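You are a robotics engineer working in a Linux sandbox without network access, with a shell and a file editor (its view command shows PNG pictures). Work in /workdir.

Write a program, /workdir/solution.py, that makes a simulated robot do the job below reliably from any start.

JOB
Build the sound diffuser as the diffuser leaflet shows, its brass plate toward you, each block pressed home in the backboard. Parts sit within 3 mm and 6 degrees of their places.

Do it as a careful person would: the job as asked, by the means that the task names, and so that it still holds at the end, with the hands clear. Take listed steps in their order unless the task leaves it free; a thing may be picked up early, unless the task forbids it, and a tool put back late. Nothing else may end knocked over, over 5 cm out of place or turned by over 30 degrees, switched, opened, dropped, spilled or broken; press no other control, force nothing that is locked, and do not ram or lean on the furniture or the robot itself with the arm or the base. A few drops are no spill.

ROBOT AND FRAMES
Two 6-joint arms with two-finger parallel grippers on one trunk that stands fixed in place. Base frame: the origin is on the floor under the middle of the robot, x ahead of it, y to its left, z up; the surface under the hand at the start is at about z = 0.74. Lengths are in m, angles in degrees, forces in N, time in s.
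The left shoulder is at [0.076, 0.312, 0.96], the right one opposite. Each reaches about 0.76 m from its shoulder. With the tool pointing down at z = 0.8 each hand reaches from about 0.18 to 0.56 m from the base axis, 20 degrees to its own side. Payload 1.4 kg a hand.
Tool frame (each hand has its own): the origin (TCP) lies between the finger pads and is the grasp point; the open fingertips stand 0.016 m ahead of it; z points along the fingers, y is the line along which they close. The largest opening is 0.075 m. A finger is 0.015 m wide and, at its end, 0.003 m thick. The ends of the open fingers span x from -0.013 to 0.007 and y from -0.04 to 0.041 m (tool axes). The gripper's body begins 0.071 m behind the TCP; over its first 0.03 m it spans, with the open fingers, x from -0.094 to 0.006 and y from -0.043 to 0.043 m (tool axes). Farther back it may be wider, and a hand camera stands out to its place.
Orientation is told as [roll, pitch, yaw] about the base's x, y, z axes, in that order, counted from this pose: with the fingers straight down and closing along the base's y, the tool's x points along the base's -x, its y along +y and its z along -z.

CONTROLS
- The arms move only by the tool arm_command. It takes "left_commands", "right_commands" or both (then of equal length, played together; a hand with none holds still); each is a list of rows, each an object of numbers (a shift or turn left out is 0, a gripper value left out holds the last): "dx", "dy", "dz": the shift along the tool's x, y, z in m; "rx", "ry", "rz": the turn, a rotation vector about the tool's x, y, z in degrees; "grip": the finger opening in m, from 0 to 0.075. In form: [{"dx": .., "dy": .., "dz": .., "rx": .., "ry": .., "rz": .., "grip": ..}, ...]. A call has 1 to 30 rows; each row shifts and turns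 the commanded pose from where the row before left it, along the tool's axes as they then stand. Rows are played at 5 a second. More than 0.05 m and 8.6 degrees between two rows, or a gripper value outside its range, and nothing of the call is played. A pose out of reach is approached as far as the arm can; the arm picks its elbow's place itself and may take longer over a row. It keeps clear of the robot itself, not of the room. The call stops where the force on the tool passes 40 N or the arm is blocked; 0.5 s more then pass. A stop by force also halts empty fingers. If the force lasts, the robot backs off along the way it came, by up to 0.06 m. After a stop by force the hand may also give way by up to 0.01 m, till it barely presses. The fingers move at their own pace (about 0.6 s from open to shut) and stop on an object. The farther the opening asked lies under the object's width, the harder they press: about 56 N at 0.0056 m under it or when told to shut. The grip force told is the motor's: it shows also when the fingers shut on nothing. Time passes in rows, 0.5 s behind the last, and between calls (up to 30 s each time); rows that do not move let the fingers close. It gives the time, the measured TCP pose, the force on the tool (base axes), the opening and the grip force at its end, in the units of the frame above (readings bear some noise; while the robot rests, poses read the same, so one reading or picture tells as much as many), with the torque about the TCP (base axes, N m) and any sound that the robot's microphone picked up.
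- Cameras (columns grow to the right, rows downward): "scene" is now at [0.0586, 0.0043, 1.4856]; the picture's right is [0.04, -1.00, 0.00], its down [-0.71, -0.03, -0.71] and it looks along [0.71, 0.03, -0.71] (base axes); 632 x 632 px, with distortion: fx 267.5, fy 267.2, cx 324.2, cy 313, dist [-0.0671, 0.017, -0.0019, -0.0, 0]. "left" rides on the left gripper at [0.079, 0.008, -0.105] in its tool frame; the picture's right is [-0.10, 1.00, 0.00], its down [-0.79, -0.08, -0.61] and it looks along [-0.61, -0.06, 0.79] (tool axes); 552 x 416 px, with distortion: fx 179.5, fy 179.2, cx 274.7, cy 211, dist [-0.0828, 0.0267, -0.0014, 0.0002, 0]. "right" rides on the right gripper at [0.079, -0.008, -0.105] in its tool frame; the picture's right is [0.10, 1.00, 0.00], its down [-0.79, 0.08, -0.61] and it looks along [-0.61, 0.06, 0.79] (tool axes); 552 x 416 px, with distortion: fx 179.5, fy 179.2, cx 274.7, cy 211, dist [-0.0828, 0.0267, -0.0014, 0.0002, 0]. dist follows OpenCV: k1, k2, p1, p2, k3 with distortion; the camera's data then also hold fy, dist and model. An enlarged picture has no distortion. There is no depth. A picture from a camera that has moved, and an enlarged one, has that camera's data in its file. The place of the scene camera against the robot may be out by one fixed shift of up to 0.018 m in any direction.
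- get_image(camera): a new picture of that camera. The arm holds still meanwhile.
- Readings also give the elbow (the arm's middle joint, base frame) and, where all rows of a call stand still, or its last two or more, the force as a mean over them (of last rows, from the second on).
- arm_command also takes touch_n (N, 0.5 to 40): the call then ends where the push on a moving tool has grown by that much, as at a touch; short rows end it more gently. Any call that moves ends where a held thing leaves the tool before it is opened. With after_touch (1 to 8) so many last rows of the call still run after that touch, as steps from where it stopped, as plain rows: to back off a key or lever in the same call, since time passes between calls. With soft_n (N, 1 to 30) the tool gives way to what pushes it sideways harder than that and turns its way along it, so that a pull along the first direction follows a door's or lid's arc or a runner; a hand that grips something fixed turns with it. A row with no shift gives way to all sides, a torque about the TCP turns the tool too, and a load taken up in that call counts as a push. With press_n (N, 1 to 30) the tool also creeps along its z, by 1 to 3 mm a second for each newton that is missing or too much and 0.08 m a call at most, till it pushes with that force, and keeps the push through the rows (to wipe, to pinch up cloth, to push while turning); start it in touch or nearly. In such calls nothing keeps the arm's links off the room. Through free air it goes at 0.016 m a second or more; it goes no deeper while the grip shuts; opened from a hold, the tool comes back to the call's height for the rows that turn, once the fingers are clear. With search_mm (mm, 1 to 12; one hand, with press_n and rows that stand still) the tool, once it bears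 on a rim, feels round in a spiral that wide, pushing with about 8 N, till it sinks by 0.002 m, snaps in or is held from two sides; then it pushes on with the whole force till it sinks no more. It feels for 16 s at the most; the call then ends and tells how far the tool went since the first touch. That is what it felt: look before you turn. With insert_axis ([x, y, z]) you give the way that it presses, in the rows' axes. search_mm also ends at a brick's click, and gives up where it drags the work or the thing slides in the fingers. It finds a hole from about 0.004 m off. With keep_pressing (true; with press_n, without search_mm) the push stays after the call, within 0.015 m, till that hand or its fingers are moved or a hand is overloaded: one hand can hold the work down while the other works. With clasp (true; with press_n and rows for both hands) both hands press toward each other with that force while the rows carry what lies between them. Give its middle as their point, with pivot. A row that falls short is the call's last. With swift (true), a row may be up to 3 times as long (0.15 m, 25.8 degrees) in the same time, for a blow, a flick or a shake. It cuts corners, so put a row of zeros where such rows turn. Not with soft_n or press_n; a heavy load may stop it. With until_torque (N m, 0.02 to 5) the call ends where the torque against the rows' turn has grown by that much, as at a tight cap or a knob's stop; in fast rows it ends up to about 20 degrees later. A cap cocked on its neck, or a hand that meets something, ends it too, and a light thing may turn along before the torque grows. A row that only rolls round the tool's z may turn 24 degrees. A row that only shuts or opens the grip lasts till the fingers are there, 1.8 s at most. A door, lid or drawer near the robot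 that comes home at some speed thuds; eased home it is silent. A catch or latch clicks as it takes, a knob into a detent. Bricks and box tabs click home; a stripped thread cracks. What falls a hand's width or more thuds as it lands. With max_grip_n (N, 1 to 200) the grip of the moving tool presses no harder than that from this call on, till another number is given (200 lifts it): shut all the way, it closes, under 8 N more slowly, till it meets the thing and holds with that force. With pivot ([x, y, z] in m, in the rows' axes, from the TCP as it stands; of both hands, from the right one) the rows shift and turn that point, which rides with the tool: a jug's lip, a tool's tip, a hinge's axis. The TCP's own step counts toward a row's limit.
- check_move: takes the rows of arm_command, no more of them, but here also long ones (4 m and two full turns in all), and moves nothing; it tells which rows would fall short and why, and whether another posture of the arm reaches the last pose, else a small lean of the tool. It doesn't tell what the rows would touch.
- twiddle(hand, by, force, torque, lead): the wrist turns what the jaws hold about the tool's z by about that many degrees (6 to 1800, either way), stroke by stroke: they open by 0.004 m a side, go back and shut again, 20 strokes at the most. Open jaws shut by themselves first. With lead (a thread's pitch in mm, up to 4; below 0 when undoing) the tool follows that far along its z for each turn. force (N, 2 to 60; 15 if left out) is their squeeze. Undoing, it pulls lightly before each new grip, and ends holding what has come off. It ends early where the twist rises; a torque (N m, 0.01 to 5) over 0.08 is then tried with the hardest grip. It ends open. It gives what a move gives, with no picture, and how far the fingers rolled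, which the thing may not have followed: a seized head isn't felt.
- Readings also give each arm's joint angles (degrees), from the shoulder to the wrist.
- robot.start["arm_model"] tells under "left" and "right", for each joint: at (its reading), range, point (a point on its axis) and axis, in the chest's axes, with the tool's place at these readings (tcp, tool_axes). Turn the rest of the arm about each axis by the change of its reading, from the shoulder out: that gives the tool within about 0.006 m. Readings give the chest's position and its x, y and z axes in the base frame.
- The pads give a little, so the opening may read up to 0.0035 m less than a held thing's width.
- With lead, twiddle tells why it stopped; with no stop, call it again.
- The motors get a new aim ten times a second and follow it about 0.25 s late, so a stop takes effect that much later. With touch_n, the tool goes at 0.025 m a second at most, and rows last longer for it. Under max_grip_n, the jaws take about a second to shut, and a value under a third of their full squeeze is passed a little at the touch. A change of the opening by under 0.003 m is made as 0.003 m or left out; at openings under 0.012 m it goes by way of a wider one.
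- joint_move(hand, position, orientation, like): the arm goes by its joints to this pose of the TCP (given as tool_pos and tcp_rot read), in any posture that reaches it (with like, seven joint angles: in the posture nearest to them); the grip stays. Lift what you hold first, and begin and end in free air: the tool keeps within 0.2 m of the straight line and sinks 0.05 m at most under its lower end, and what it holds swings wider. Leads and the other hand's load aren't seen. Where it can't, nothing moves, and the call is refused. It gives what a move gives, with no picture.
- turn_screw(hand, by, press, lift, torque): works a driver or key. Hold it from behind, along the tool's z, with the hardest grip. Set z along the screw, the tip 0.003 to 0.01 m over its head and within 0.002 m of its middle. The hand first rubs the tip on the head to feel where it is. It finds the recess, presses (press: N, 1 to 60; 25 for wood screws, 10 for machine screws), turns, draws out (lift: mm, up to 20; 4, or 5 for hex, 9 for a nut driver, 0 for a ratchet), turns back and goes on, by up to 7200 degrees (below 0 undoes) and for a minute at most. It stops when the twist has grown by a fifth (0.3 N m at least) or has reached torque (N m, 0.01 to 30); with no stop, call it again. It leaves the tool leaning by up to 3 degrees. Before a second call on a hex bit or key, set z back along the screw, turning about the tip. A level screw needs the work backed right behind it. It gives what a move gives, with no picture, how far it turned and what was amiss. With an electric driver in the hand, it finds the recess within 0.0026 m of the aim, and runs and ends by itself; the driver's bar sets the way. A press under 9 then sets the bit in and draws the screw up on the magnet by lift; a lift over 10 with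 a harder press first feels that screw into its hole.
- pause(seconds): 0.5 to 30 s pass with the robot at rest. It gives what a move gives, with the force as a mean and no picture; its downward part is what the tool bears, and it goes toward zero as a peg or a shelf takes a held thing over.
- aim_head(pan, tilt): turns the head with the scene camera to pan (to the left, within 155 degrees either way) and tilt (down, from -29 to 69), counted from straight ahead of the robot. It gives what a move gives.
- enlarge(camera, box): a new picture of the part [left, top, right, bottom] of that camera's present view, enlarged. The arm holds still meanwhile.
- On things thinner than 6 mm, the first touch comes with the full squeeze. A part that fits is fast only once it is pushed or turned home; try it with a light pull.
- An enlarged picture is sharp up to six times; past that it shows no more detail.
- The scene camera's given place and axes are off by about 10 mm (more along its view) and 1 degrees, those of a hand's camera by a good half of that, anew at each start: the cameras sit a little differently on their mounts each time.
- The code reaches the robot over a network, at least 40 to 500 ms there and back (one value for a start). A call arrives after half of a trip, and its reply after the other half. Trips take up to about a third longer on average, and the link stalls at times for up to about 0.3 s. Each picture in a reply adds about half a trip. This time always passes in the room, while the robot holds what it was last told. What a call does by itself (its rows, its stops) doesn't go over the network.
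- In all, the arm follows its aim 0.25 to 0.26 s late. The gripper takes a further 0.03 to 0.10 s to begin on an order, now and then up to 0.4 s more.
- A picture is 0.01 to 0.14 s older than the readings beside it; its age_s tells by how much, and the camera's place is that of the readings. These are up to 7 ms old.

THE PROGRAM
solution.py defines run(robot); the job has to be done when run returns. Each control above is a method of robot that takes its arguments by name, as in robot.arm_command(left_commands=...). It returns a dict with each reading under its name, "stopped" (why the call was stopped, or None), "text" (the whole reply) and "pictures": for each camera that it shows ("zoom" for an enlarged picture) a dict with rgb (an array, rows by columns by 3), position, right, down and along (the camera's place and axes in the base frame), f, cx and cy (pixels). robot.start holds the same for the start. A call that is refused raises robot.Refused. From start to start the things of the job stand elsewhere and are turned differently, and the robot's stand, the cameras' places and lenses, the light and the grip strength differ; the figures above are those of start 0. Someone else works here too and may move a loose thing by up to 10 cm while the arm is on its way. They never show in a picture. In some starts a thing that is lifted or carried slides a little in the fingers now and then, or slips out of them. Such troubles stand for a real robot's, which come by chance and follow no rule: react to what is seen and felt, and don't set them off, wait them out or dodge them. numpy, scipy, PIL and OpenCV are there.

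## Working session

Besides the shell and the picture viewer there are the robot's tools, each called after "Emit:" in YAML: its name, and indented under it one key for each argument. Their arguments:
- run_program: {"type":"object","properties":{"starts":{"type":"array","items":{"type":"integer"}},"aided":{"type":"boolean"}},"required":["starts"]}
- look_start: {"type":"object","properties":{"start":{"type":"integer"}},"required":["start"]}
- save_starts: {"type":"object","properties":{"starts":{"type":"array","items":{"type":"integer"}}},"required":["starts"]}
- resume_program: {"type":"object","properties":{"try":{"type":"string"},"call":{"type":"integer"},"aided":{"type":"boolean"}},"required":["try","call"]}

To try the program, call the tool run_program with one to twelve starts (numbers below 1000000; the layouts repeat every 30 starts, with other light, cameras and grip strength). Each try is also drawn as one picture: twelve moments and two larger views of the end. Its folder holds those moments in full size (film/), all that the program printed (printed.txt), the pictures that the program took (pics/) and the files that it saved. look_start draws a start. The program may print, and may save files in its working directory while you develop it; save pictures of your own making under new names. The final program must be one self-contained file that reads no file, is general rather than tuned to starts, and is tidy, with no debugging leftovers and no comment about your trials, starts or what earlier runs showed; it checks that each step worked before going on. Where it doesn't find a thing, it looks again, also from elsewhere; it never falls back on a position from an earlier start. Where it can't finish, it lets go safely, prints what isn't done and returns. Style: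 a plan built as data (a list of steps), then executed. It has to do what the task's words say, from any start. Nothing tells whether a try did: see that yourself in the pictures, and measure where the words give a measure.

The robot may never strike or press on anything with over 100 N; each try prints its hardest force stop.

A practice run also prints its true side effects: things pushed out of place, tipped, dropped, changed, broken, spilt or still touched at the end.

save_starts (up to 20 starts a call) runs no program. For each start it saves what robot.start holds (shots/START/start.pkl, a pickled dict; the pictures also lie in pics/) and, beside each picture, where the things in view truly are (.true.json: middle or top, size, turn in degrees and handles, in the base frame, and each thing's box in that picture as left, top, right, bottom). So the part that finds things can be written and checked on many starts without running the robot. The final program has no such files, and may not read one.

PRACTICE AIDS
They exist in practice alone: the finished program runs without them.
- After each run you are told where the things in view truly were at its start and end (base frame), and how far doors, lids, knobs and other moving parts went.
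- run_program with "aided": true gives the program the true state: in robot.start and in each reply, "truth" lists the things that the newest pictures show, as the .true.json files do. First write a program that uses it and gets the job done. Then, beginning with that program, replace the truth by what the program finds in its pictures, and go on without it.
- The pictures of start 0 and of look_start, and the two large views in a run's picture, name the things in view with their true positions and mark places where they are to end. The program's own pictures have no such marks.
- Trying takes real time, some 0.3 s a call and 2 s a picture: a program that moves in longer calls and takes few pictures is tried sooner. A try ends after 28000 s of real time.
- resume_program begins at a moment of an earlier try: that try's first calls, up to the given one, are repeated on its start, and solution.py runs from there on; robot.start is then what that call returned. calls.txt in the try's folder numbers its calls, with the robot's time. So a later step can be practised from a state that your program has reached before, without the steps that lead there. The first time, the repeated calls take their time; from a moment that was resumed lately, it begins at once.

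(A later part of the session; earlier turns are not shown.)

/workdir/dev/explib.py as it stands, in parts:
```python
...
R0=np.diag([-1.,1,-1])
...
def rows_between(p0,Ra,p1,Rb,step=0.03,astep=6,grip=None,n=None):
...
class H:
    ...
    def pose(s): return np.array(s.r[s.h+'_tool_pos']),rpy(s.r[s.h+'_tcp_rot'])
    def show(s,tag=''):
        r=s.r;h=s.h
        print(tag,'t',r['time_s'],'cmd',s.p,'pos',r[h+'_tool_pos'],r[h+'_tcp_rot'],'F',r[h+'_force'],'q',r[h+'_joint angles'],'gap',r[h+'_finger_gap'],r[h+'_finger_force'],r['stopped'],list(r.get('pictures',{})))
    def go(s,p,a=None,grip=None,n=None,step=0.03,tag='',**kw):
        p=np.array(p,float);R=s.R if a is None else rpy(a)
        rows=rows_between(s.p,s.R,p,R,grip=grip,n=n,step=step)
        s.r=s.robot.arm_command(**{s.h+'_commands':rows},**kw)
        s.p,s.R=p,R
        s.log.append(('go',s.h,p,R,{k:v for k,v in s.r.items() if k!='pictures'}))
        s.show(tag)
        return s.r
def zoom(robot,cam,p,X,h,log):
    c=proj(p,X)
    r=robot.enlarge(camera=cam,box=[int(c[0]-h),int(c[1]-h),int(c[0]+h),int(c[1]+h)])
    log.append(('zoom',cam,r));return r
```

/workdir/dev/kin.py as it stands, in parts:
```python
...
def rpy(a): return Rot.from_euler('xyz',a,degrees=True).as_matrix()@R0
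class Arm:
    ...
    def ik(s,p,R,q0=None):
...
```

View /workdir/pics/m.png

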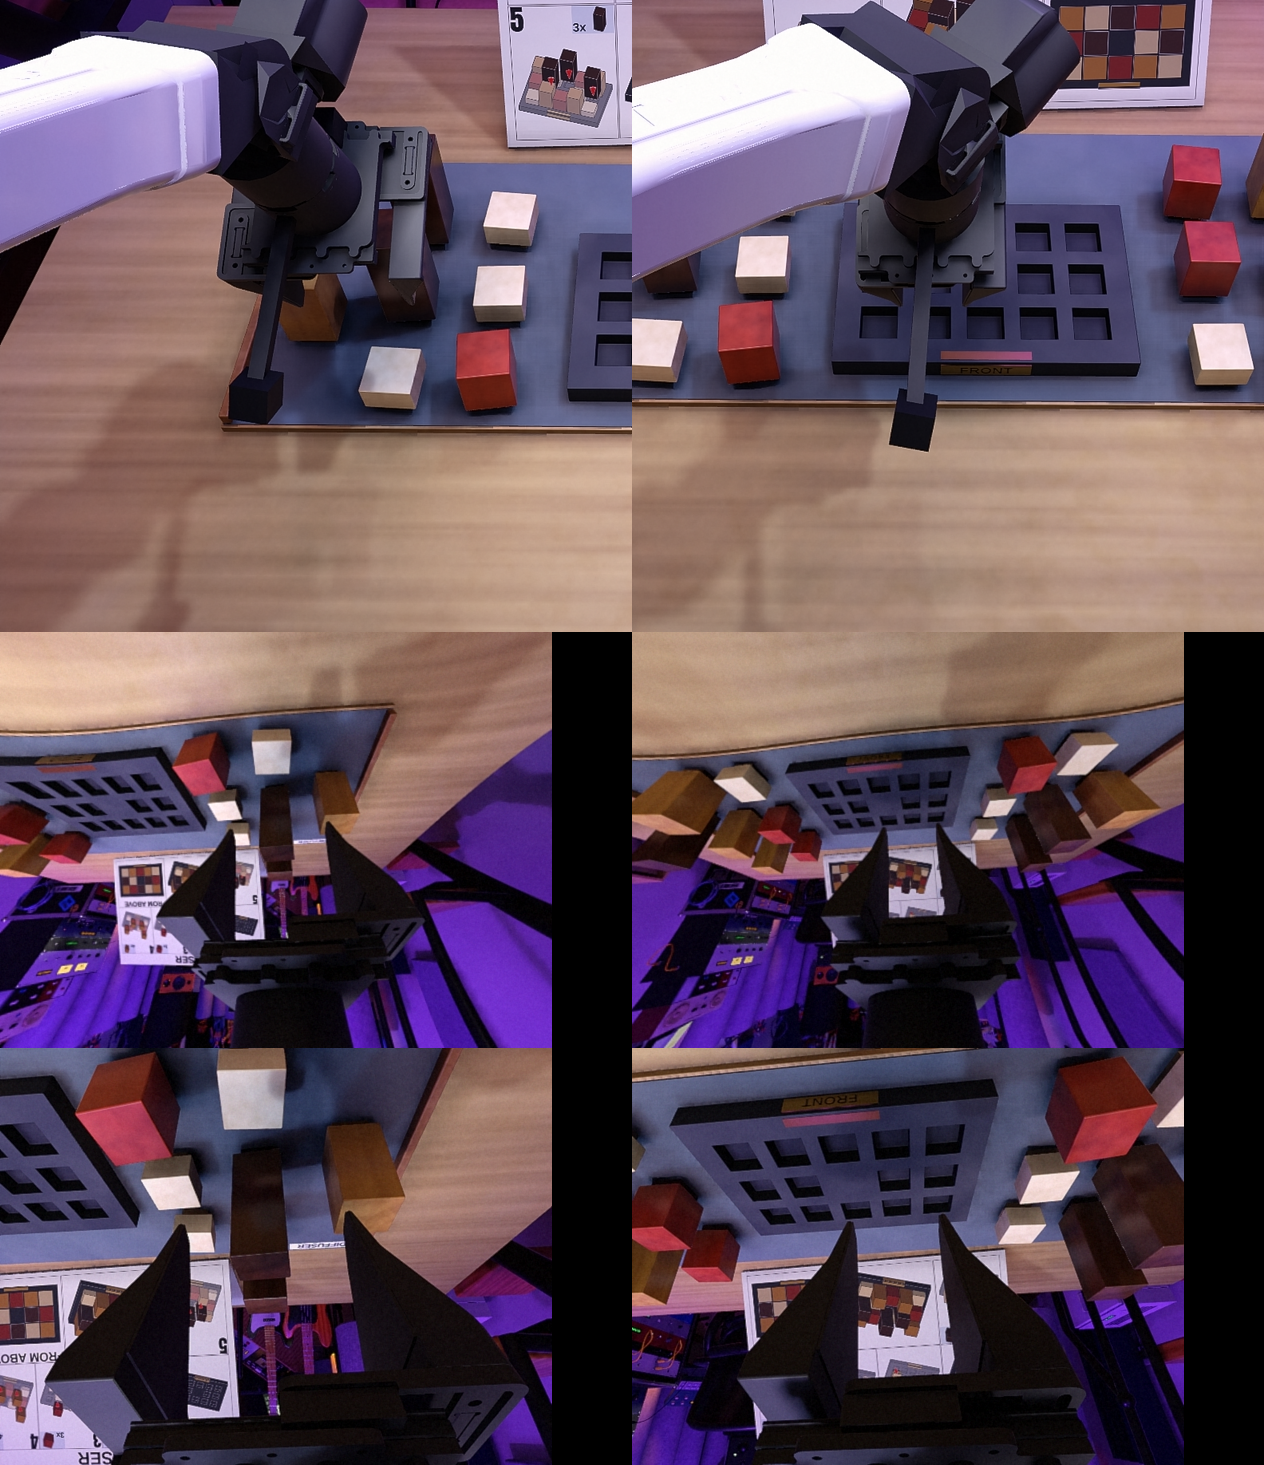

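```bash
cd /workdir/dev; cat > a1.py <<'EOF'
from kin import *
np.set_printoptions(precision=2,suppress=True,linewidth=150)
d=pickle.load(open('../shots/0/start.pkl','rb'))
A={h:Arm(d['arm_model'][h],np.array(d['chest position'])) for h in('left','right')}
log=pickle.load(open('../runs/005_start0/log.pkl','rb'))
for e in log:
    if e[0]!='go': continue
    _,h,p,R,r=e
    qm=np.array(r[h+'_joint angles'])
    qc,_=A[h].ik(p,R,qm)
    qe,_=A[h].ik(np.array(r[h+'_tool_pos']),rpy(r[h+'_tcp_rot']),qm)
    print(p*1000,(qc-qe)[[0,1,3,4,5,6]],(qe-qm)[[0,1,3,4,5,6]])
EOF
python3 a1.py | awk 'NR<8 || NR%3==0 || NR>40'
cd ..; python3 - <<'EOF'
from PIL import Image
import pickle,numpy as np
from scipy.spatial.transform import Rotation as Rot
W=Image.new('RGB',(300*5,200*4))
for s in range(10):
  for k,h in enumerate(['left','right']):
    im=Image.open(f'shots/{s}/pics/000_{h}.png').crop((170,160,400,310)).resize((300,200))
    W.paste(im,((s%5)*300,(s//5+2*k)*200))
    d=pickle.load(open(f'shots/{s}/start.pkl','rb'));p=d['pictures'][h]
    R=Rot.from_euler('xyz',d[h+'_tcp_rot'],degrees=True).as_matrix()@np.diag([-1.,1,-1])
    print(s,h,np.round(R.T@(p['position']-d[h+'_tool_pos']),4),np.round(R.T@p['along'],3),np.round(R.T@p['right'],3),p['f'],p['cx'],p['cy'],p['rgb'].shape, d['pictures']['scene']['f'])
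W.save('pics/m.png')
EOF
```

```text
[350. 250. 980.] [ 0.65 -0.27  0.75 -1.87  1.58  2.23] [-0.06  0.01 -0.02 -0.    0.   -0.04]
[450. 220. 900.] [ 0.45  1.1  -1.38 -1.4   0.82  0.72] [-0.01 -0.06  0.08 -0.01 -0.06 -0.02]
[450. 220. 900.] [ 0.38  1.05 -1.18 -0.96  0.74  0.62] [-0.04 -0.01  0.07 -0.05  0.02  0.08]
[450. 220. 900.] [ 0.37  1.04 -1.13 -0.99  0.74  0.6 ] [-0.03  0.    0.03 -0.02  0.02  0.09]
[450. 220. 900.] [ 0.37  1.04 -1.13 -0.98  0.78  0.7 ] [-0.04 -0.1   0.03 -0.03 -0.02 -0.01]
[452. 220. 900.] [ 0.33  1.16 -1.01 -0.82  0.75  0.6 ] [-0.06 -0.01  0.07  0.04 -0.01  0.03]
[454. 220. 900.] [ 0.22  1.14 -1.23 -0.71  0.62  0.49] [-0.02 -0.09  0.06  0.05  0.09  0.08]
[458. 220. 900.] [ 0.17  1.32 -1.14 -0.36  0.68  0.5 ] [ 0.01 -0.06  0.08 -0.03 -0.03 -0.04]
[460. 220. 900.] [ 0.1   0.69 -0.44 -0.34  0.6   0.35] [ 0.01 -0.03 -0.06  0.08  0.03  0.04]
[454. 220. 900.] [ 0.29 -0.4   0.78 -0.65  0.76  0.61] [-0.09 -0.05  0.05 -0.01 -0.05 -0.03]
[450. 222. 900.] [ 0.09 -1.3   0.91 -1.03  0.62  0.42] [-0.06 -0.06  0.02  0.06  0.02  0.  ]
[450. 228. 900.] [-0.49 -1.49  0.81 -0.9   0.27 -0.39] [ 0.   -0.04  0.08 -0.03 -0.02  0.07]
[450. 230. 900.] [-0.06 -1.47  0.88 -0.91  0.16 -0.35] [-0.04 -0.04  0.03  0.02 -0.03  0.05]
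[450. 224. 900.] [ 0.5  -1.18  0.47 -0.72  0.52  0.43] [ 0.03 -0.06  0.08 -0.01 -0.01  0.01]
[450. 220. 902.] [ 0.51 -1.12 -0.08 -0.2   0.75  0.71] [-0.08 -0.07  0.07  0.02  0.01 -0.02]
[450. 220. 908.] [ 0.31 -1.52 -0.85  0.66  0.67  0.6 ] [ 0.02  0.07 -0.1   0.07 -0.01 -0.  ]
[450. 220. 910.] [ 0.3  -1.22 -0.8   0.21  0.69  0.57] [-0.06 -0.05  0.03  0.06 -0.02  0.02]
[450. 220. 904.] [ 0.3  -0.83  0.06 -0.95  0.67  0.58] [-0.06 -0.09  0.12  0.   -0.    0.02]
[450. 220. 900.] [ 0.27 -0.63  0.71 -1.06  0.72  0.61] [-0.03 -0.03  0.09  0.05 -0.06 -0.02]
[420.   0. 900.] [ 0.24  1.62 -1.71  2.22  1.3   1.45] [-0.02 -0.13  0.13 -0.05  0.03 -0.02]
[ 300. -300.  930.] [ 0.3   1.1   0.59  0.02 -2.42 -1.45] [ 0.02 -0.    0.09  0.06 -0.05 -0.05]
0 left [ 0.0785  0.0084 -0.1057] [-0.61 -0.06  0.79] [-0.099  0.995 -0.001] 179.5 274.7 211.0 (416, 552, 3) 267.5
0 right [ 0.0787 -0.0073 -0.1049] [-0.611  0.06   0.79 ] [ 0.096  0.995 -0.002] 179.5 274.7 211.0 (416, 552, 3) 267.5
1 left [ 0.0782  0.0078 -0.1057] [-0.609 -0.06   0.791] [-0.098  0.995  0.   ] 179.5 274.7 211.0 (416, 552, 3) 312.3
1 right [ 0.0783 -0.0077 -0.105 ] [-0.609  0.06   0.791] [ 0.097  0.995 -0.001] 179.5 274.7 211.0 (416, 552, 3) 312.3
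2 left [ 0.0802  0.0077 -0.1054] [-0.609 -0.06   0.791] [-0.097  0.995  0.001] 179.5 274.7 211.0 (416, 552, 3) 290.8
2 right [ 0.0798 -0.0082 -0.1045] [-0.609  0.059  0.791] [0.098 0.995 0.001] 179.5 274.7 211.0 (416, 552, 3) 290.8
3 left [ 0.0782  0.0082 -0.1057] [-0.609 -0.059  0.791] [-0.097  0.995  0.   ] 179.5 274.7 211.0 (416, 552, 3) 327.9
3 right [ 0.0785 -0.0073 -0.1049] [-0.609  0.06   0.791] [ 0.097  0.995 -0.001] 179.5 274.7 211.0 (416, 552, 3) 327.9
4 left [ 0.08    0.0084 -0.1053] [-0.61 -0.06  0.79] [-0.098  0.995  0.   ] 179.5 274.7 211.0 (416, 552, 3) 349.7
4 right [ 0.0794 -0.0076 -0.105 ] [-0.609  0.06   0.791] [ 0.097  0.995 -0.   ] 179.5 274.7 211.0 (416, 552, 3) 349.7
5 left [ 0.0798  0.0084 -0.1059] [-0.611 -0.059  0.79 ] [-0.097  0.995 -0.001] 179.5 274.7 211.0 (416, 552, 3) 327.8
5 right [ 0.0796 -0.0072 -0.1049] [-0.609  0.06   0.791] [ 0.098  0.995 -0.001] 179.5 274.7 211.0 (416, 552, 3) 327.8
6 left [ 0.0786  0.0083 -0.1039] [-0.609 -0.058  0.791] [-0.097  0.995 -0.001] 179.5 274.7 211.0 (416, 552, 3) 303.7
6 right [ 0.0799 -0.0076 -0.105 ] [-0.609  0.061  0.791] [ 0.097  0.995 -0.002] 179.5 274.7 211.0 (416, 552, 3) 303.7
7 left [ 0.0798  0.0084 -0.1055] [-0.609 -0.06   0.791] [-0.097  0.995  0.001] 179.5 274.7 211.0 (416, 552, 3) 298.7
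7 right [ 0.0794 -0.0072 -0.1049] [-0.609  0.059  0.791] [0.097 0.995 0.001] 179.5 274.7 211.0 (416, 552, 3) 298.7
8 left [ 0.0794  0.0085 -0.1056] [-0.609 -0.061  0.791] [-0.098  0.995  0.001] 179.5 274.7 211.0 (416, 552, 3) 260.6
8 right [ 0.0795 -0.0071 -0.1049] [-0.61   0.059  0.79 ] [0.098 0.995 0.001] 179.5 274.7 211.0 (416, 552, 3) 260.6
9 left [ 0.08    0.0077 -0.1057] [-0.609 -0.059  0.791] [-0.098  0.995 -0.001] 179.5 274.7 211.0 (416, 552, 3) 296.3
9 right [ 0.0773 -0.0075 -0.1015] [-0.61  0.06  0.79] [0.098 0.995 0.   ] 179.5 274.7 211.0 (416, 552, 3) 296.3
```

View /workdir/pics/m.png

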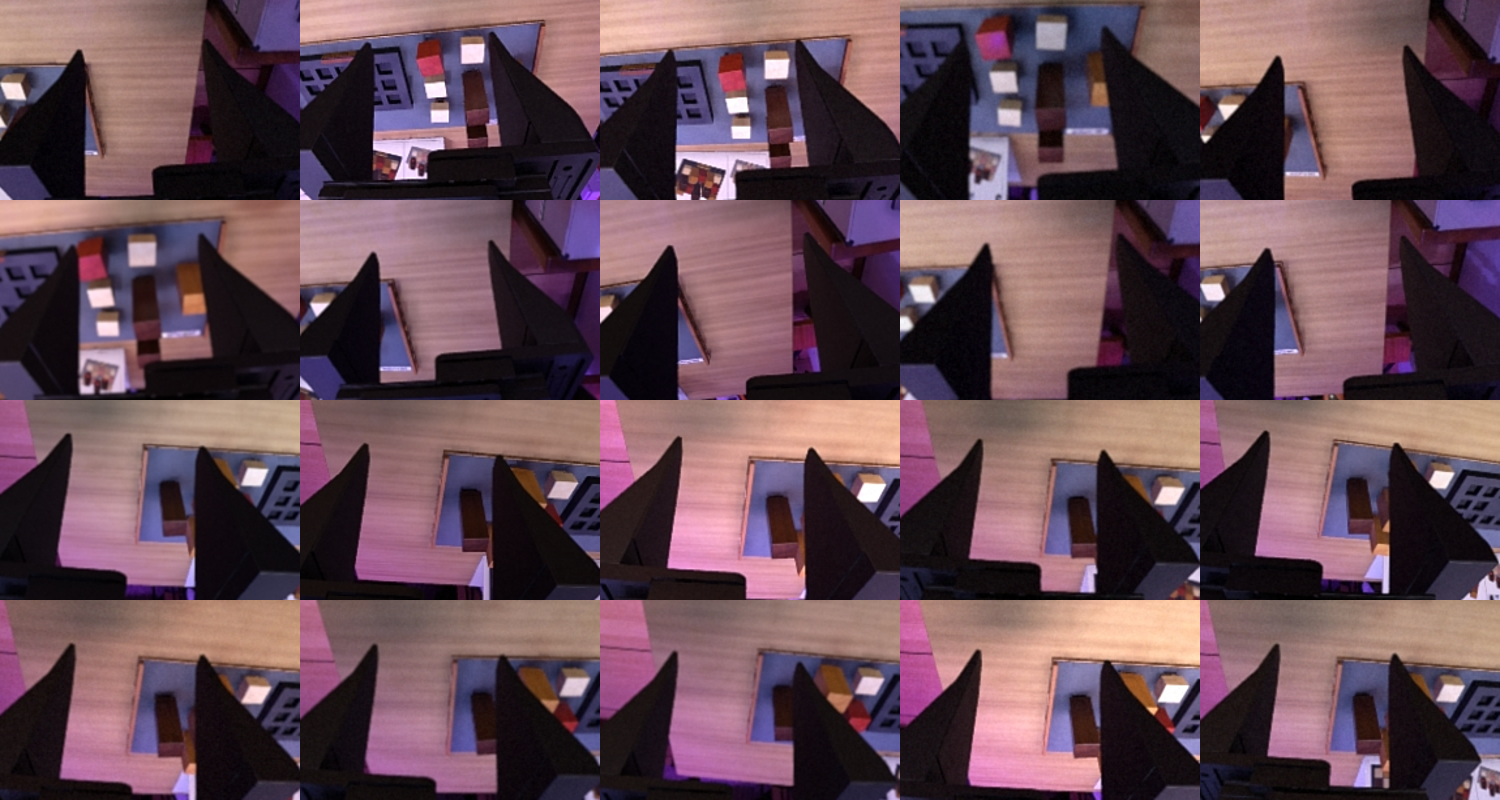

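```bash
cd /workdir; cat > dev/explib2.py <<'EOF'
J=[0,1,3,4,5,6]
class Kin:
    def __init__(s,m,chest):
        s.at=np.radians(np.array(m['at'])[J]);s.rng=np.radians(np.array(m['range'])[J]);s.pt=np.array(m['point'])[J]+chest
        s.ax=np.array(m['axis'])[J];s.ax/=np.linalg.norm(s.ax,axis=1)[:,None]
        s.tcp=np.array(m['tcp'])+chest;s.R=Rot.from_matrix(np.array(m['tool_axes']).T).as_matrix()
    def fk(s,q,jac=False):
        R=np.eye(3);t=np.zeros(3);A=[];P=[]
        Rs=Rot.from_rotvec(s.ax*(q-s.at)[:,None]).as_matrix()
        for i in range(6):
            A.append(R@s.ax[i]);P.append(R@s.pt[i]+t)
            t=t+R@(s.pt[i]-Rs[i]@s.pt[i]);R=R@Rs[i]
        p=R@s.tcp+t
        if jac:
            A=np.array(A);return p,R@s.R,np.vstack([np.cross(A,p-np.array(P)).T,A.T])
        return p,R@s.R
    def ik(s,p,R,q):
        q=q.copy();w=np.array([1,1,1,.2,.2,.2])
        for it in range(60):
            a,B,Jm=s.fk(q,True)
            e=np.r_[p-a,Rot.from_matrix(R@B.T).as_rotvec()]*w
            if np.linalg.norm(e)<1e-6: break
            Jw=Jm*w[:,None]
            dq=np.linalg.solve(Jw.T@Jw+1e-6*np.eye(6),Jw.T@e)
            dq*=min(1,0.3/np.abs(dq).max())
            q=np.clip(q+dq,s.rng[:,0],s.rng[:,1])
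        return q,np.linalg.norm(e)
class S(H):
    def __init__(s,robot,h,log):
        H.__init__(s,robot,h,log)
        s.k=Kin(robot.start['arm_model'][h],np.array(robot.start['chest position']))
        s.band=np.radians([[0.4,1.1,1.0,0.9,0.7,0.6]]*2)
    def q(s):
        return s.k.ik(*s.pose(),np.radians(np.array(s.r[s.h+'_joint angles'])[J]))[0]
    def send(s,p,R,still=2,grip=None,step=0.03,**kw):
        rows=rows_between(s.p,s.R,p,R,grip=grip,step=step)+[{'dx':0.0}]*still
        s.r=s.robot.arm_command(**{s.h+'_commands':rows},**kw);s.p,s.R=p,R
    def servo(s,p,R,n=5,tag='',step=0.03,grip=None,tol=0.0005):
        p=np.array(p,float)
        for it in range(n):
            q0=s.q();qt,e=s.k.ik(p,R,q0);err=qt-q0
            qc0,_=s.k.ik(s.p,s.R,q0)
            lead=np.where(err>0,s.band[0],-s.band[1])
            small=np.abs(err)<np.radians([0.03,0.04,0.05,0.08,0.08,0.15])
            qc=np.where(small,q0+0.6*(qc0-q0),qt+lead)
            s.send(*s.k.fk(qc),step=step,grip=grip)
            q1=s.q();lag=qc-q1
            for j in range(6):
                if small[j]: continue
                k=0 if err[j]>0 else 1;sg=1-2*k
                if sg*(q1-q0)[j]>np.radians(0.06) or sg*lag[j]>s.band[k,j]: s.band[k,j]=np.clip(sg*lag[j],0,np.radians(3))
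            a,B=s.pose()
            print(tag,it,'t',s.r['time_s'],'err mm',np.round((a-p)*1e3,1),'deg',np.round(np.degrees(Rot.from_matrix(B@R.T).as_rotvec()),1),'dq',np.round(np.degrees(q1-q0),2),'lag',np.round(np.degrees(lag),2),'F',s.r[s.h+'_force'],s.r['stopped'])
            if np.linalg.norm(a-p)<tol: break
EOF
cat > dev/e2.py <<'EOF'
def run(robot):
    log=[]
    robot.aim_head(pan=0,tilt=55)
    sc=robot.get_image(camera='scene')['pictures']['scene']
    L=S(robot,'left',log)
    L.go([0.35,0.25,0.98],[0,-25,0])
    R=rpy([0,-30,0])
    L.servo([0.52,0.0,0.90],R,tag='A')
    L.servo([0.52,0.0,0.87],R,tag='down')
    L.servo([0.52,0.0,0.85],R,tag='down')
    L.servo([0.522,0.002,0.85],R,tag='xy')
    L.servo([0.52,0.003,0.85],R,tag='xy')
    L.servo([0.52,0.003,0.84],R,tag='down')
    L.servo([0.52,0.003,0.88],R,tag='up')
    L.go([0.35,0.3,0.98],[0,-25,0])
    Rr=S(robot,'right',log)
    Rr.go([0.35,-0.2,1.0],[0,0,0])
    # tool horizontal, pointing left
    c=sc['position'];P=np.array([0.36,0.03,1.0])
    v=(P-c)/np.linalg.norm(P-c)
    z=np.array([0,1.,0]);z-=v*(z@v);z/=np.linalg.norm(z)
    for name,x in (('a',-v),('b',np.cross(z,v)),('c',-np.cross(z,v))):
        Rt=np.c_[x,np.cross(z,x),z]
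        a=Rot.from_matrix(Rt@R0).as_euler('xyz',degrees=True)
        try:
            Rr.r=robot.joint_move(hand='right',position=list(P),orientation=list(a))
        except robot.Refused as e:
            print(name,e);continue
        Rr.show(name)
        log.append((name,Rr.r))
        zoom(robot,'scene',sc,P-0.07*z,65,log)
    pickle.dump(log,open('log.pkl','wb'))
EOF
cat dev/explib.py dev/explib2.py dev/e2.py > solution.py
```

```text
(no output)
```

Emit:
run_program:
  starts: [3]

```text
start 3: the program ran to its end; ended at 54 s after 40 calls; force stops 0; side effects: none; picture: runs/006_start3/film.png
truly, at the start (base frame, m): short block middle [0.45, 0.22, 0.768], turned -93.0 degrees; tall block middle [0.61, -0.29, 0.793], turned -93.0 degrees; medium block middle [0.53, -0.215, 0.781], turned -91.0 degrees; tall block middle [0.51, 0.295, 0.793], turned -90.0 degrees; short block middle [0.45, -0.215, 0.768], turned -89.0 degrees; medium block middle [0.45, 0.145, 0.781], turned -83.0 degrees; extra tall block middle [0.53, 0.22, 0.806], turned -86.0 degrees; short block middle [0.53, 0.145, 0.768], turned -88.0 degrees; extra tall block middle [0.51, -0.365, 0.806], turned -83.0 degrees; tall block middle [0.45, -0.29, 0.793], turned -94.0 degrees; short block middle [0.61, 0.145, 0.768], turned -95.0 degrees; extra tall block middle [0.61, 0.22, 0.806], turned -88.0 degrees; medium block middle [0.61, -0.215, 0.781], turned -96.0 degrees; tall block middle [0.53, -0.29, 0.793], turned -97.0 degrees; diffuser backboard middle [0.52, -0.035, 0.761], turned -90.0 degrees; diffuser tray middle [0.56, -0.035, 0.751], turned -90.0 degrees
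truly, at the end (base frame, m): short block middle [0.45, 0.22, 0.768], turned -93.0 degrees; tall block middle [0.61, -0.29, 0.793], turned -93.0 degrees; medium block middle [0.53, -0.215, 0.781], turned -91.0 degrees; tall block middle [0.51, 0.295, 0.793], turned -90.0 degrees; short block middle [0.45, -0.215, 0.768], turned -89.0 degrees; medium block middle [0.45, 0.145, 0.781], turned -83.0 degrees; extra tall block middle [0.53, 0.22, 0.806], turned -86.0 degrees; short block middle [0.53, 0.145, 0.768], turned -88.0 degrees; extra tall block middle [0.51, -0.365, 0.806], turned -83.0 degrees; tall block middle [0.45, -0.29, 0.793], turned -94.0 degrees; short block middle [0.61, 0.145, 0.768], turned -95.0 degrees; extra tall block middle [0.61, 0.22, 0.806], turned -88.0 degrees; medium block middle [0.61, -0.215, 0.781], turned -96.0 degrees; tall block middle [0.53, -0.29, 0.793], turned -97.0 degrees; diffuser backboard middle [0.52, -0.035, 0.761], turned -90.0 degrees; diffuser tray middle [0.56, -0.035, 0.751], turned -90.0 degrees
eg [-0.2 -0.1  0.1] dq [ 0.02  0.18 -0.71  0.42  0.02  0.07] lag [ 0.09  1.53 -1.17  0.78 -0.01 -0.06] F [-2.8, 2.5, -0.2] None
xy 4 t 32.4 err mm [ 0.3 -0.7  0.8] deg [-0.1 -0.1  0. ] dq [ 0.08  0.03  0.17 -0.15  0.08 -0.  ] lag [ 0.05  0.89  0.63 -0.74 -0.08 -0.04] F [0.1, -0.7, 0.3] None
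down 0 t 33.7 err mm [-3.6  3.1 -5.7] deg [0.6 1.  0.1] dq [-0.11  0.75  2.07 -1.51 -0.07  0.02] lag [-0.12  1.25  0.15 -1.18  0.02 -0.04] F [-1.4, 1.3, 0.3] None
down 1 t 35.1 err mm [ 0.9 -0.2  0. ] deg [-0.2 -0.2  0.1] dq [ 0.02 -0.31 -0.36 -0.78  0.05 -0.05] lag [ 0.09 -1.72 -1.29 -0.84 -0.03  0.02] F [-0.2, -0.4, -0.6] None
down 2 t 36.4 err mm [ 1.8 -1.3  2.7] deg [-0.3 -0.4  0.1] dq [ 0.03 -0.03 -0.49  0.27 -0.01  0.04] lag [ 0.1  -1.   -0.93  0.85 -0.01 -0.03] F [-0.3, 1.1, -1.6] None
down 3 t 37.9 err mm [ 0.3 -1.6  0.9] deg [-0.2 -0.1 -0. ] dq [ 0.11  0.16  0.01  0.18 -0.03  0.02] lag [-0.05  1.15  0.51  0.33  0.02 -0.04] F [-1.0, 0.1, 0.7] None
down 4 t 39.1 err mm [ 1.9 -0.1  2.6] deg [-0.2 -0.3  0.2] dq [-0.19 -0.12 -0.11  0.06  0.11 -0.04] lag [-0.03 -1.7   0.97 -1.01 -0.1   0.02] F [3.5, -2.2, -0.6] None
up 0 t 40.6 err mm [ 2.1 -1.   3.9] deg [-0.3 -0.5  0.1] dq [ 0.05 -1.47 -6.68  7.88 -0.04 -0.03] lag [ 0.13 -1.62 -0.35  0.78 -0.02  0.04] F [-0.5, 0.7, -0.7] None
up 1 t 42.0 err mm [-3.8  2.8 -5.6] deg [ 0.5  1.  -0. ] dq [-0.02  0.1   1.51  0.11 -0.2  -0.05] lag [0.19 1.13 0.04 0.36 0.19 0.07] F [0.4, -0.3, 1.5] None
up 2 t 43.3 err mm [-3.6  2.4 -5.1] deg [0.6 0.8 0. ] dq [ 0.09 -0.01 -0.04 -0.04  0.23  0.05] lag [ 0.16  0.69 -1.24 -1.14  0.51 -0.01] F [-0.3, 1.6, 0.6] None
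up 3 t 44.5 err mm [ 0.2  0.3 -1.1] deg [0.  0.  0.1] dq [-0.06  0.03 -0.7  -0.33 -0.03  0.01] lag [ 0.16  0.39 -1.42 -0.94  0.34 -0.01] F [-1.2, 1.2, 0.1] None
up 4 t 45.8 err mm [-0.3 -0.4 -0.9] deg [0. 0. 0.] dq [ 0.09 -0.02 -0.01  0.03 -0.   -0.01] lag [ 0.1   0.25 -1.6   0.96  0.21  0.  ] F [-1.8, 1.4, -0.8] None
 t 48.9 cmd [0.35 0.3  0.98] pos [0.36, 0.2987, 0.9828] [0.3, -26.7, 2.0] F [1.1, 0.6, 1.3] q [0.7, -8.8, 0.0, 113.4, 48.8, 91.5, 2.4] gap 0.0749 0.0 None []
 t 51.3 cmd [ 0.35 -0.2   1.  ] pos [0.3509, -0.2011, 1.0018] [0.7, -1.0, 1.4] F [-0.3, -0.3, -1.1] q [16.4, 16.4, 0.0, 80.7, 81.8, 89.5, 15.0] gap 0.0749 0.1 None []
a it found no way there; nothing moved
b t 53.2 cmd [ 0.35 -0.2   1.  ] pos [0.3713, 0.0304, 0.9998] [91.2, -32.2, -2.0] F [-0.3, 0.1, 1.7] q [25.3, 25.1, 0.0, 124.7, -62.2, 26.7, 59.8] gap 0.0749 0.0 None []
c it found no way there; nothing moved
```

```bash
cd /workdir; cut -c1-190 runs/006_start3/printed.txt | head -27; ls runs/006_start3/pics/*zoom.png
```

```text
 t 3.1 cmd [0.35 0.25 0.98] pos [0.3437, 0.2466, 0.9794] [-0.7, -22.4, 0.4] F [0.8, -0.2, 1.5] q [11.2, -7.4, 0.0, 111.9, 53.4, 93.7, 10.7] gap 0.0749 0.0 None []
A 0 t 6.4 err mm [-1.9 -0.3  1. ] deg [-0.  -0.2 -0.1] dq [ 24.88  58.9  -61.81  -0.2   13.48  21.37] lag [ 0.22  1.85 -2.2   1.5   0.56  0.57] F [-3.1, 2.9, -0.7] None
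A 1 t 7.7 err mm [1.  0.5 1.5] deg [-0.1  0.1  0.1] dq [-0.33  1.03 -2.07  1.21 -0.3  -0.06] lag [-0.25  1.57 -1.33  0.89 -0.54  0.41] F [-3.9, 1.8, -0.2] None
A 2 t 8.9 err mm [-2.6  0.5 -5.4] deg [ 0.4  0.6 -0.2] dq [ 0.26 -0.14  1.66 -0.8   0.15  0.  ] lag [ 0.1  -1.24  0.22 -0.71  0.57  0.24] F [2.9, -2.6, 0.1] None
A 3 t 10.4 err mm [1.1 0.4 2.8] deg [ 0.  -0.1  0.1] dq [-0.2   0.06 -1.75  0.88  0.07  0.03] lag [-0.17 -1.43 -0.36  0.2   0.27  0.12] F [0.6, 0.2, -0.3] None
A 4 t 11.6 err mm [ 0.2 -0.6  0. ] deg [-0.   0.  -0.1] dq [ 0.12 -0.03  0.66 -0.57 -0.09 -0.05] lag [ 0.07 -1.6   0.52 -0.83  0.25  0.12] F [4.2, -2.6, 0.3] None
down 0 t 13.1 err mm [0.9 0.3 3.7] deg [-0.2 -0.3  0.1] dq [-0.1  -0.36  6.73 -6.69  0.07  0.08] lag [-0.1  -0.6   0.66 -0.96  0.08 -0.  ] F [2.6, -2.0, 1.1] None
down 1 t 14.3 err mm [-0.8 -0.5 -0.6] deg [-0.   0.  -0.1] dq [ 0.16  0.21  0.49 -0.37 -0.05 -0.02] lag [-0.02  1.69  0.31 -0.72  0.1   0.02] F [-0.6, -0.2, 0.6] None
down 2 t 15.6 err mm [-0.2  0.7 -0.4] deg [0. 0. 0.] dq [-0.14 -0.06  0.07 -0.02 -0.02 -0.04] lag [-0.05  1.87 -0.79  0.46  0.07  0.05] F [-1.8, 0.5, 0.6] None
down 3 t 16.9 err mm [-0.9  0.1 -3.4] deg [ 0.2  0.2 -0. ] dq [ 0.11  0.35 -0.04 -0.03  0.07  0.09] lag [-0.06  1.7  -1.17  0.74 -0.02 -0.06] F [-2.4, 2.3, -1.1] None
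down 4 t 18.3 err mm [ 0.1  0.7 -1. ] deg [0. 0. 0.] dq [-0.13 -0.26  0.01 -0.04 -0.08 -0.11] lag [ 0.02 -1.51 -1.57  1.07  0.06  0.07] F [0.5, 0.2, -1.3] None
down 0 t 19.8 err mm [ 0.2  0.3 -0.2] deg [0.  0.  0.1] dq [ 0.04  0.79  2.94 -3.69  0.06  0.13] lag [ 0.03  1.67  0.31 -0.72 -0.02 -0.09] F [0.4, 0.1, 1.1] None
xy 0 t 21.0 err mm [ 2.8 -3.8  2.7] deg [-0.4 -0.6 -0.1] dq [-0.12  0.47 -1.32  0.04 -0.12 -0.26] lag [-0.16  1.29 -0.44 -0.47 -0.59 -0.7 ] F [-2.5, 3.4, -0.3] None
xy 1 t 22.3 err mm [-1.5 -0.4 -2.3] deg [ 0.2  0.3 -0.1] dq [-0.04 -0.19  1.2   0.06 -0.07 -0.07] lag [-0.27 -1.71  0.25 -0.34 -0.28 -0.35] F [2.2, -2.2, 0.1] None
xy 2 t 23.6 err mm [0.7 0.5 0.5] deg [-0.2 -0.2  0.1] dq [-0.21 -0.43  0.32 -0.5   0.   -0.01] lag [-0.18 -1.47 -0.82 -0.31 -0.17 -0.2 ] F [1.7, -0.5, -0.4] None
xy 3 t 24.8 err mm [-1.7  1.2 -1.2] deg [0.2 0.4 0.1] dq [ 0.07  0.18 -0.14  0.68 -0.03  0.1 ] lag [ 0.05  1.34 -1.06  0.8  -0.07 -0.21] F [-1.9, 1.9, 0.1] None
xy 4 t 26.1 err mm [-1.2  1.  -1. ] deg [0.2 0.3 0.1] dq [ 0.    0.05 -0.11 -0.03  0.05 -0.02] lag [ 0.03  1.34 -1.19 -0.55 -0.1  -0.11] F [-2.4, 0.4, 0.0] None
xy 0 t 27.4 err mm [ 0.7 -0.6  0.3] deg [0.1 0.2 0. ] dq [ 0.05 -0.14 -0.01  0.02 -0.01  0.01] lag [ 0.06 -2.    1.35 -1.36 -0.05 -0.07] F [2.1, -1.7, -0.1] None
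xy 1 t 28.6 err mm [-0.8  0.6 -1.9] deg [-0.1 -0.   0. ] dq [-0.02 -0.78  2.01 -1.5  -0.03 -0.01] lag [ 0.05 -1.75  0.44 -0.67  0.   -0.04] F [4.1, -1.6, -0.7] None
xy 2 t 29.9 err mm [-0.2  0.5  0. ] deg [-0.1 -0.   0. ] dq [-0.03  0.07 -0.56  0.49 -0.01 -0.03] lag [ 0.06  1.52 -1.54  1.    0.01  0.01] F [-2.4, 1.9, 0.1] None
xy 3 t 31.1 err mm [ 0.8 -0.4  1.8] deg [-0.2 -0.1  0.1] dq [ 0.02  0.18 -0.71  0.42  0.02  0.07] lag [ 0.09  1.53 -1.17  0.78 -0.01 -0.06] F [-2.8, 2.5, -0.2] None
xy 4 t 32.4 err mm [ 0.3 -0.7  0.8] deg [-0.1 -0.1  0. ] dq [ 0.08  0.03  0.17 -0.15  0.08 -0.  ] lag [ 0.05  0.89  0.63 -0.74 -0.08 -0.04] F [0.1, -0.7, 0.3] None
down 0 t 33.7 err mm [-3.6  3.1 -5.7] deg [0.6 1.  0.1] dq [-0.11  0.75  2.07 -1.51 -0.07  0.02] lag [-0.12  1.25  0.15 -1.18  0.02 -0.04] F [-1.4, 1.3, 0.3] None
down 1 t 35.1 err mm [ 0.9 -0.2  0. ] deg [-0.2 -0.2  0.1] dq [ 0.02 -0.31 -0.36 -0.78  0.05 -0.05] lag [ 0.09 -1.72 -1.29 -0.84 -0.03  0.02] F [-0.2, -0.4, -0.6] None
down 2 t 36.4 err mm [ 1.8 -1.3  2.7] deg [-0.3 -0.4  0.1] dq [ 0.03 -0.03 -0.49  0.27 -0.01  0.04] lag [ 0.1  -1.   -0.93  0.85 -0.01 -0.03] F [-0.3, 1.1, -1.6] None
down 3 t 37.9 err mm [ 0.3 -1.6  0.9] deg [-0.2 -0.1 -0. ] dq [ 0.11  0.16  0.01  0.18 -0.03  0.02] lag [-0.05  1.15  0.51  0.33  0.02 -0.04] F [-1.0, 0.1, 0.7] None
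down 4 t 39.1 err mm [ 1.9 -0.1  2.6] deg [-0.2 -0.3  0.2] dq [-0.19 -0.12 -0.11  0.06  0.11 -0.04] lag [-0.03 -1.7   0.97 -1.01 -0.1   0.02] F [3.5, -2.2, -0.6] None
runs/006_start3/pics/048_zoom.png
```

View /workdir/runs/006_start3/pics/048_zoom.png

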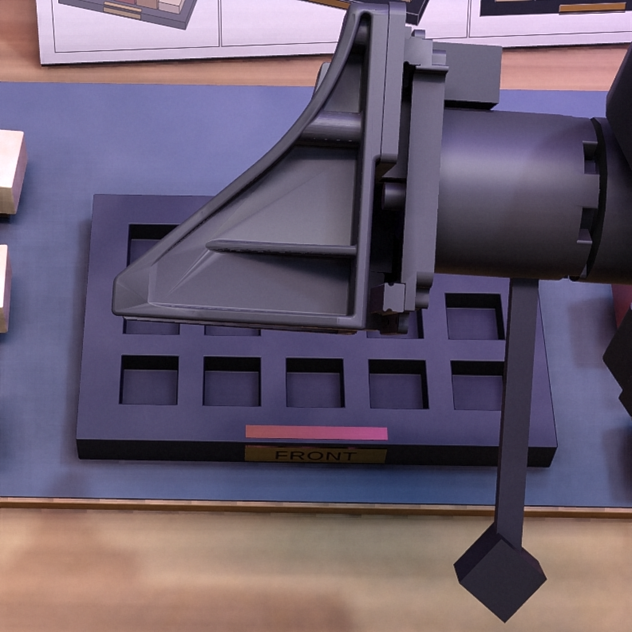

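```bash
cd /workdir; cat runs/006_start3/pics/048_zoom.json; ls -la --time-style=full-iso runs/006_start3 | head
```

```text
{"position": [0.045, -0.0001, 1.4684], "right": [-0.0009, -1.0, 0.0], "down": [-0.8199, 0.0008, -0.5726], "along": [0.5726, -0.0005, -0.8199], "f": 1579.5, "cx": 204.7, "cy": 290.8, "age_s": 0.048}total 2408
drwxr-xr-x 4 agent agent    4096 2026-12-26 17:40:41.164960914 +0000 .
drwxr-xr-x 6 agent agent    4096 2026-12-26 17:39:09.532957565 +0000 ..
-rw-r--r-- 1 agent agent     811 1970-01-01 00:00:00.000000000 +0000 calls.txt
drwxr-xr-x 2 agent agent    4096 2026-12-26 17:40:41.136960913 +0000 film
-rw-r--r-- 1 agent agent 1219883 1970-01-01 00:00:00.000000000 +0000 film.png
-rw-r--r-- 1 agent agent 1206738 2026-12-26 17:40:26.880368069 +0000 log.pkl
drwxr-xr-x 2 agent agent    4096 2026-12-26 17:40:26.376960373 +0000 pics
-rw-r--r-- 1 agent agent    5797 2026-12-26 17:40:26.876960391 +0000 printed.txt
-rw-r--r-- 1 agent agent    5983 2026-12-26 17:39:09.541174739 +0000 solution.py
```

```bash
cd /workdir; cat > dev/e3.py <<'EOF'
def dither(s,p,R,amp,pattern,bias,tag):
    p=np.array(p,float)
    q0=s.q();qt,_=s.k.ik(p,R,q0)
    rows=[];pc,Rc=s.p,s.R
    for a in pattern:
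        pn,Rn=s.k.fk(qt+bias+np.radians(amp)*a)
        rows+=rows_between(pc,Rc,pn,Rn,n=1);pc,Rc=pn,Rn
    s.r=s.robot.arm_command(**{s.h+'_commands':rows},swift=True);s.p,s.R=pc,Rc
    a,B=s.pose();q1=s.q()
    print(tag,'err mm',np.round((a-p)*1e3,1),'qerr',np.round(np.degrees(q1-qt),2),s.r['stopped'])
    return q1-qt
def run(robot):
    log=[]
    L=S(robot,'left',log);Rr=S(robot,'right',log)
    L.go([0.30,0.40,1.0],[0,-25,0]);Rr.go([0.30,-0.40,1.0],[0,-25,0])
    robot.aim_head(pan=0,tilt=55)
    r=robot.get_image(camera='scene');sc=r['pictures']['scene'];log.append(('img','scene',r))
    k=sc['f']/267.5
    zoom(robot,'scene',sc,[0.53,0,0.79],170*k,log)
    zoom(robot,'scene',sc,[0.53,0.15,0.79],85*k,log)
    zoom(robot,'scene',sc,[0.53,-0.22,0.79],85*k,log)
    zoom(robot,'scene',sc,[0.76,-0.035,0.87],75*k,log)
    def hand(A,box=(120,50,430,284)):
        r=robot.enlarge(camera=A.h,box=list(box));log.append(('zoom',A.h,r))
    for A,sg in((L,1),(Rr,-1)):
        A.go([0.30,0.2*sg,0.92],[0,0,0]);A.send(A.p,A.R);hand(A,(195,150,355,270))
        A.send(A.p,A.R,grip=0.03,still=4);hand(A,(195,150,355,270))
        A.send(A.p,A.R,grip=0.06,still=4)
        A.go([0.45,0.02*sg-0.035,0.92],[0,-30,0]);A.send(A.p,A.R);hand(A)
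        A.go([0.52,0.05*sg-0.035,0.83],[0,-30,0]);A.send(A.p,A.R);hand(A)
        if sg==1:
            R=rpy([0,-30,0]);z=np.zeros(6)
            amp=np.array([0.5,2,2,1.8,1.2,1.0])
            pats={'f':[1,-1,1,-1,.9,-.8,.7,-.6,.5,-.4,0,0],'s':[1,1,-.9,-.9,.8,.8,-.7,-.7,.6,.6,-.5,-.5,.4,.4,-.3,-.3,0,0],'F':[1.5,-2,2,-2,1.8,-1.6,1.4,-1.2,1,-.8,.6,-.4,0,0]}
            for nm,pat in pats.items():
                for P in ([0.52,0.015,0.85],[0.52,0.015,0.83],[0.523,0.015,0.83],[0.52,0.018,0.83],[0.52,0.015,0.85]):
                    dither(A,P,R,amp,pat,z,nm)
        A.go([0.48,0.1*sg,0.93],[0,-30,0])
        A.go([0.53,0.22*sg,0.91],[0,-30,0]);A.send(A.p,A.R);hand(A)
        A.go([0.60,0.145 if sg>0 else -0.215,0.90],[0,-30,0]);A.send(A.p,A.R);hand(A)
        A.go([0.45,0.22*sg,0.93],[0,-25,0])
        A.go([0.45,0.22*sg,0.86],[0,-25,0]);A.send(A.p,A.R);hand(A)
        A.go([0.42,0.22*sg,0.95],[0,-25,0])
        A.go([0.30,0.40*sg,1.0],[0,-25,0])
    pickle.dump(log,open('log.pkl','wb'))
EOF
cat dev/explib.py dev/explib2.py dev/e3.py > solution.py
```

```text
(no output)
```

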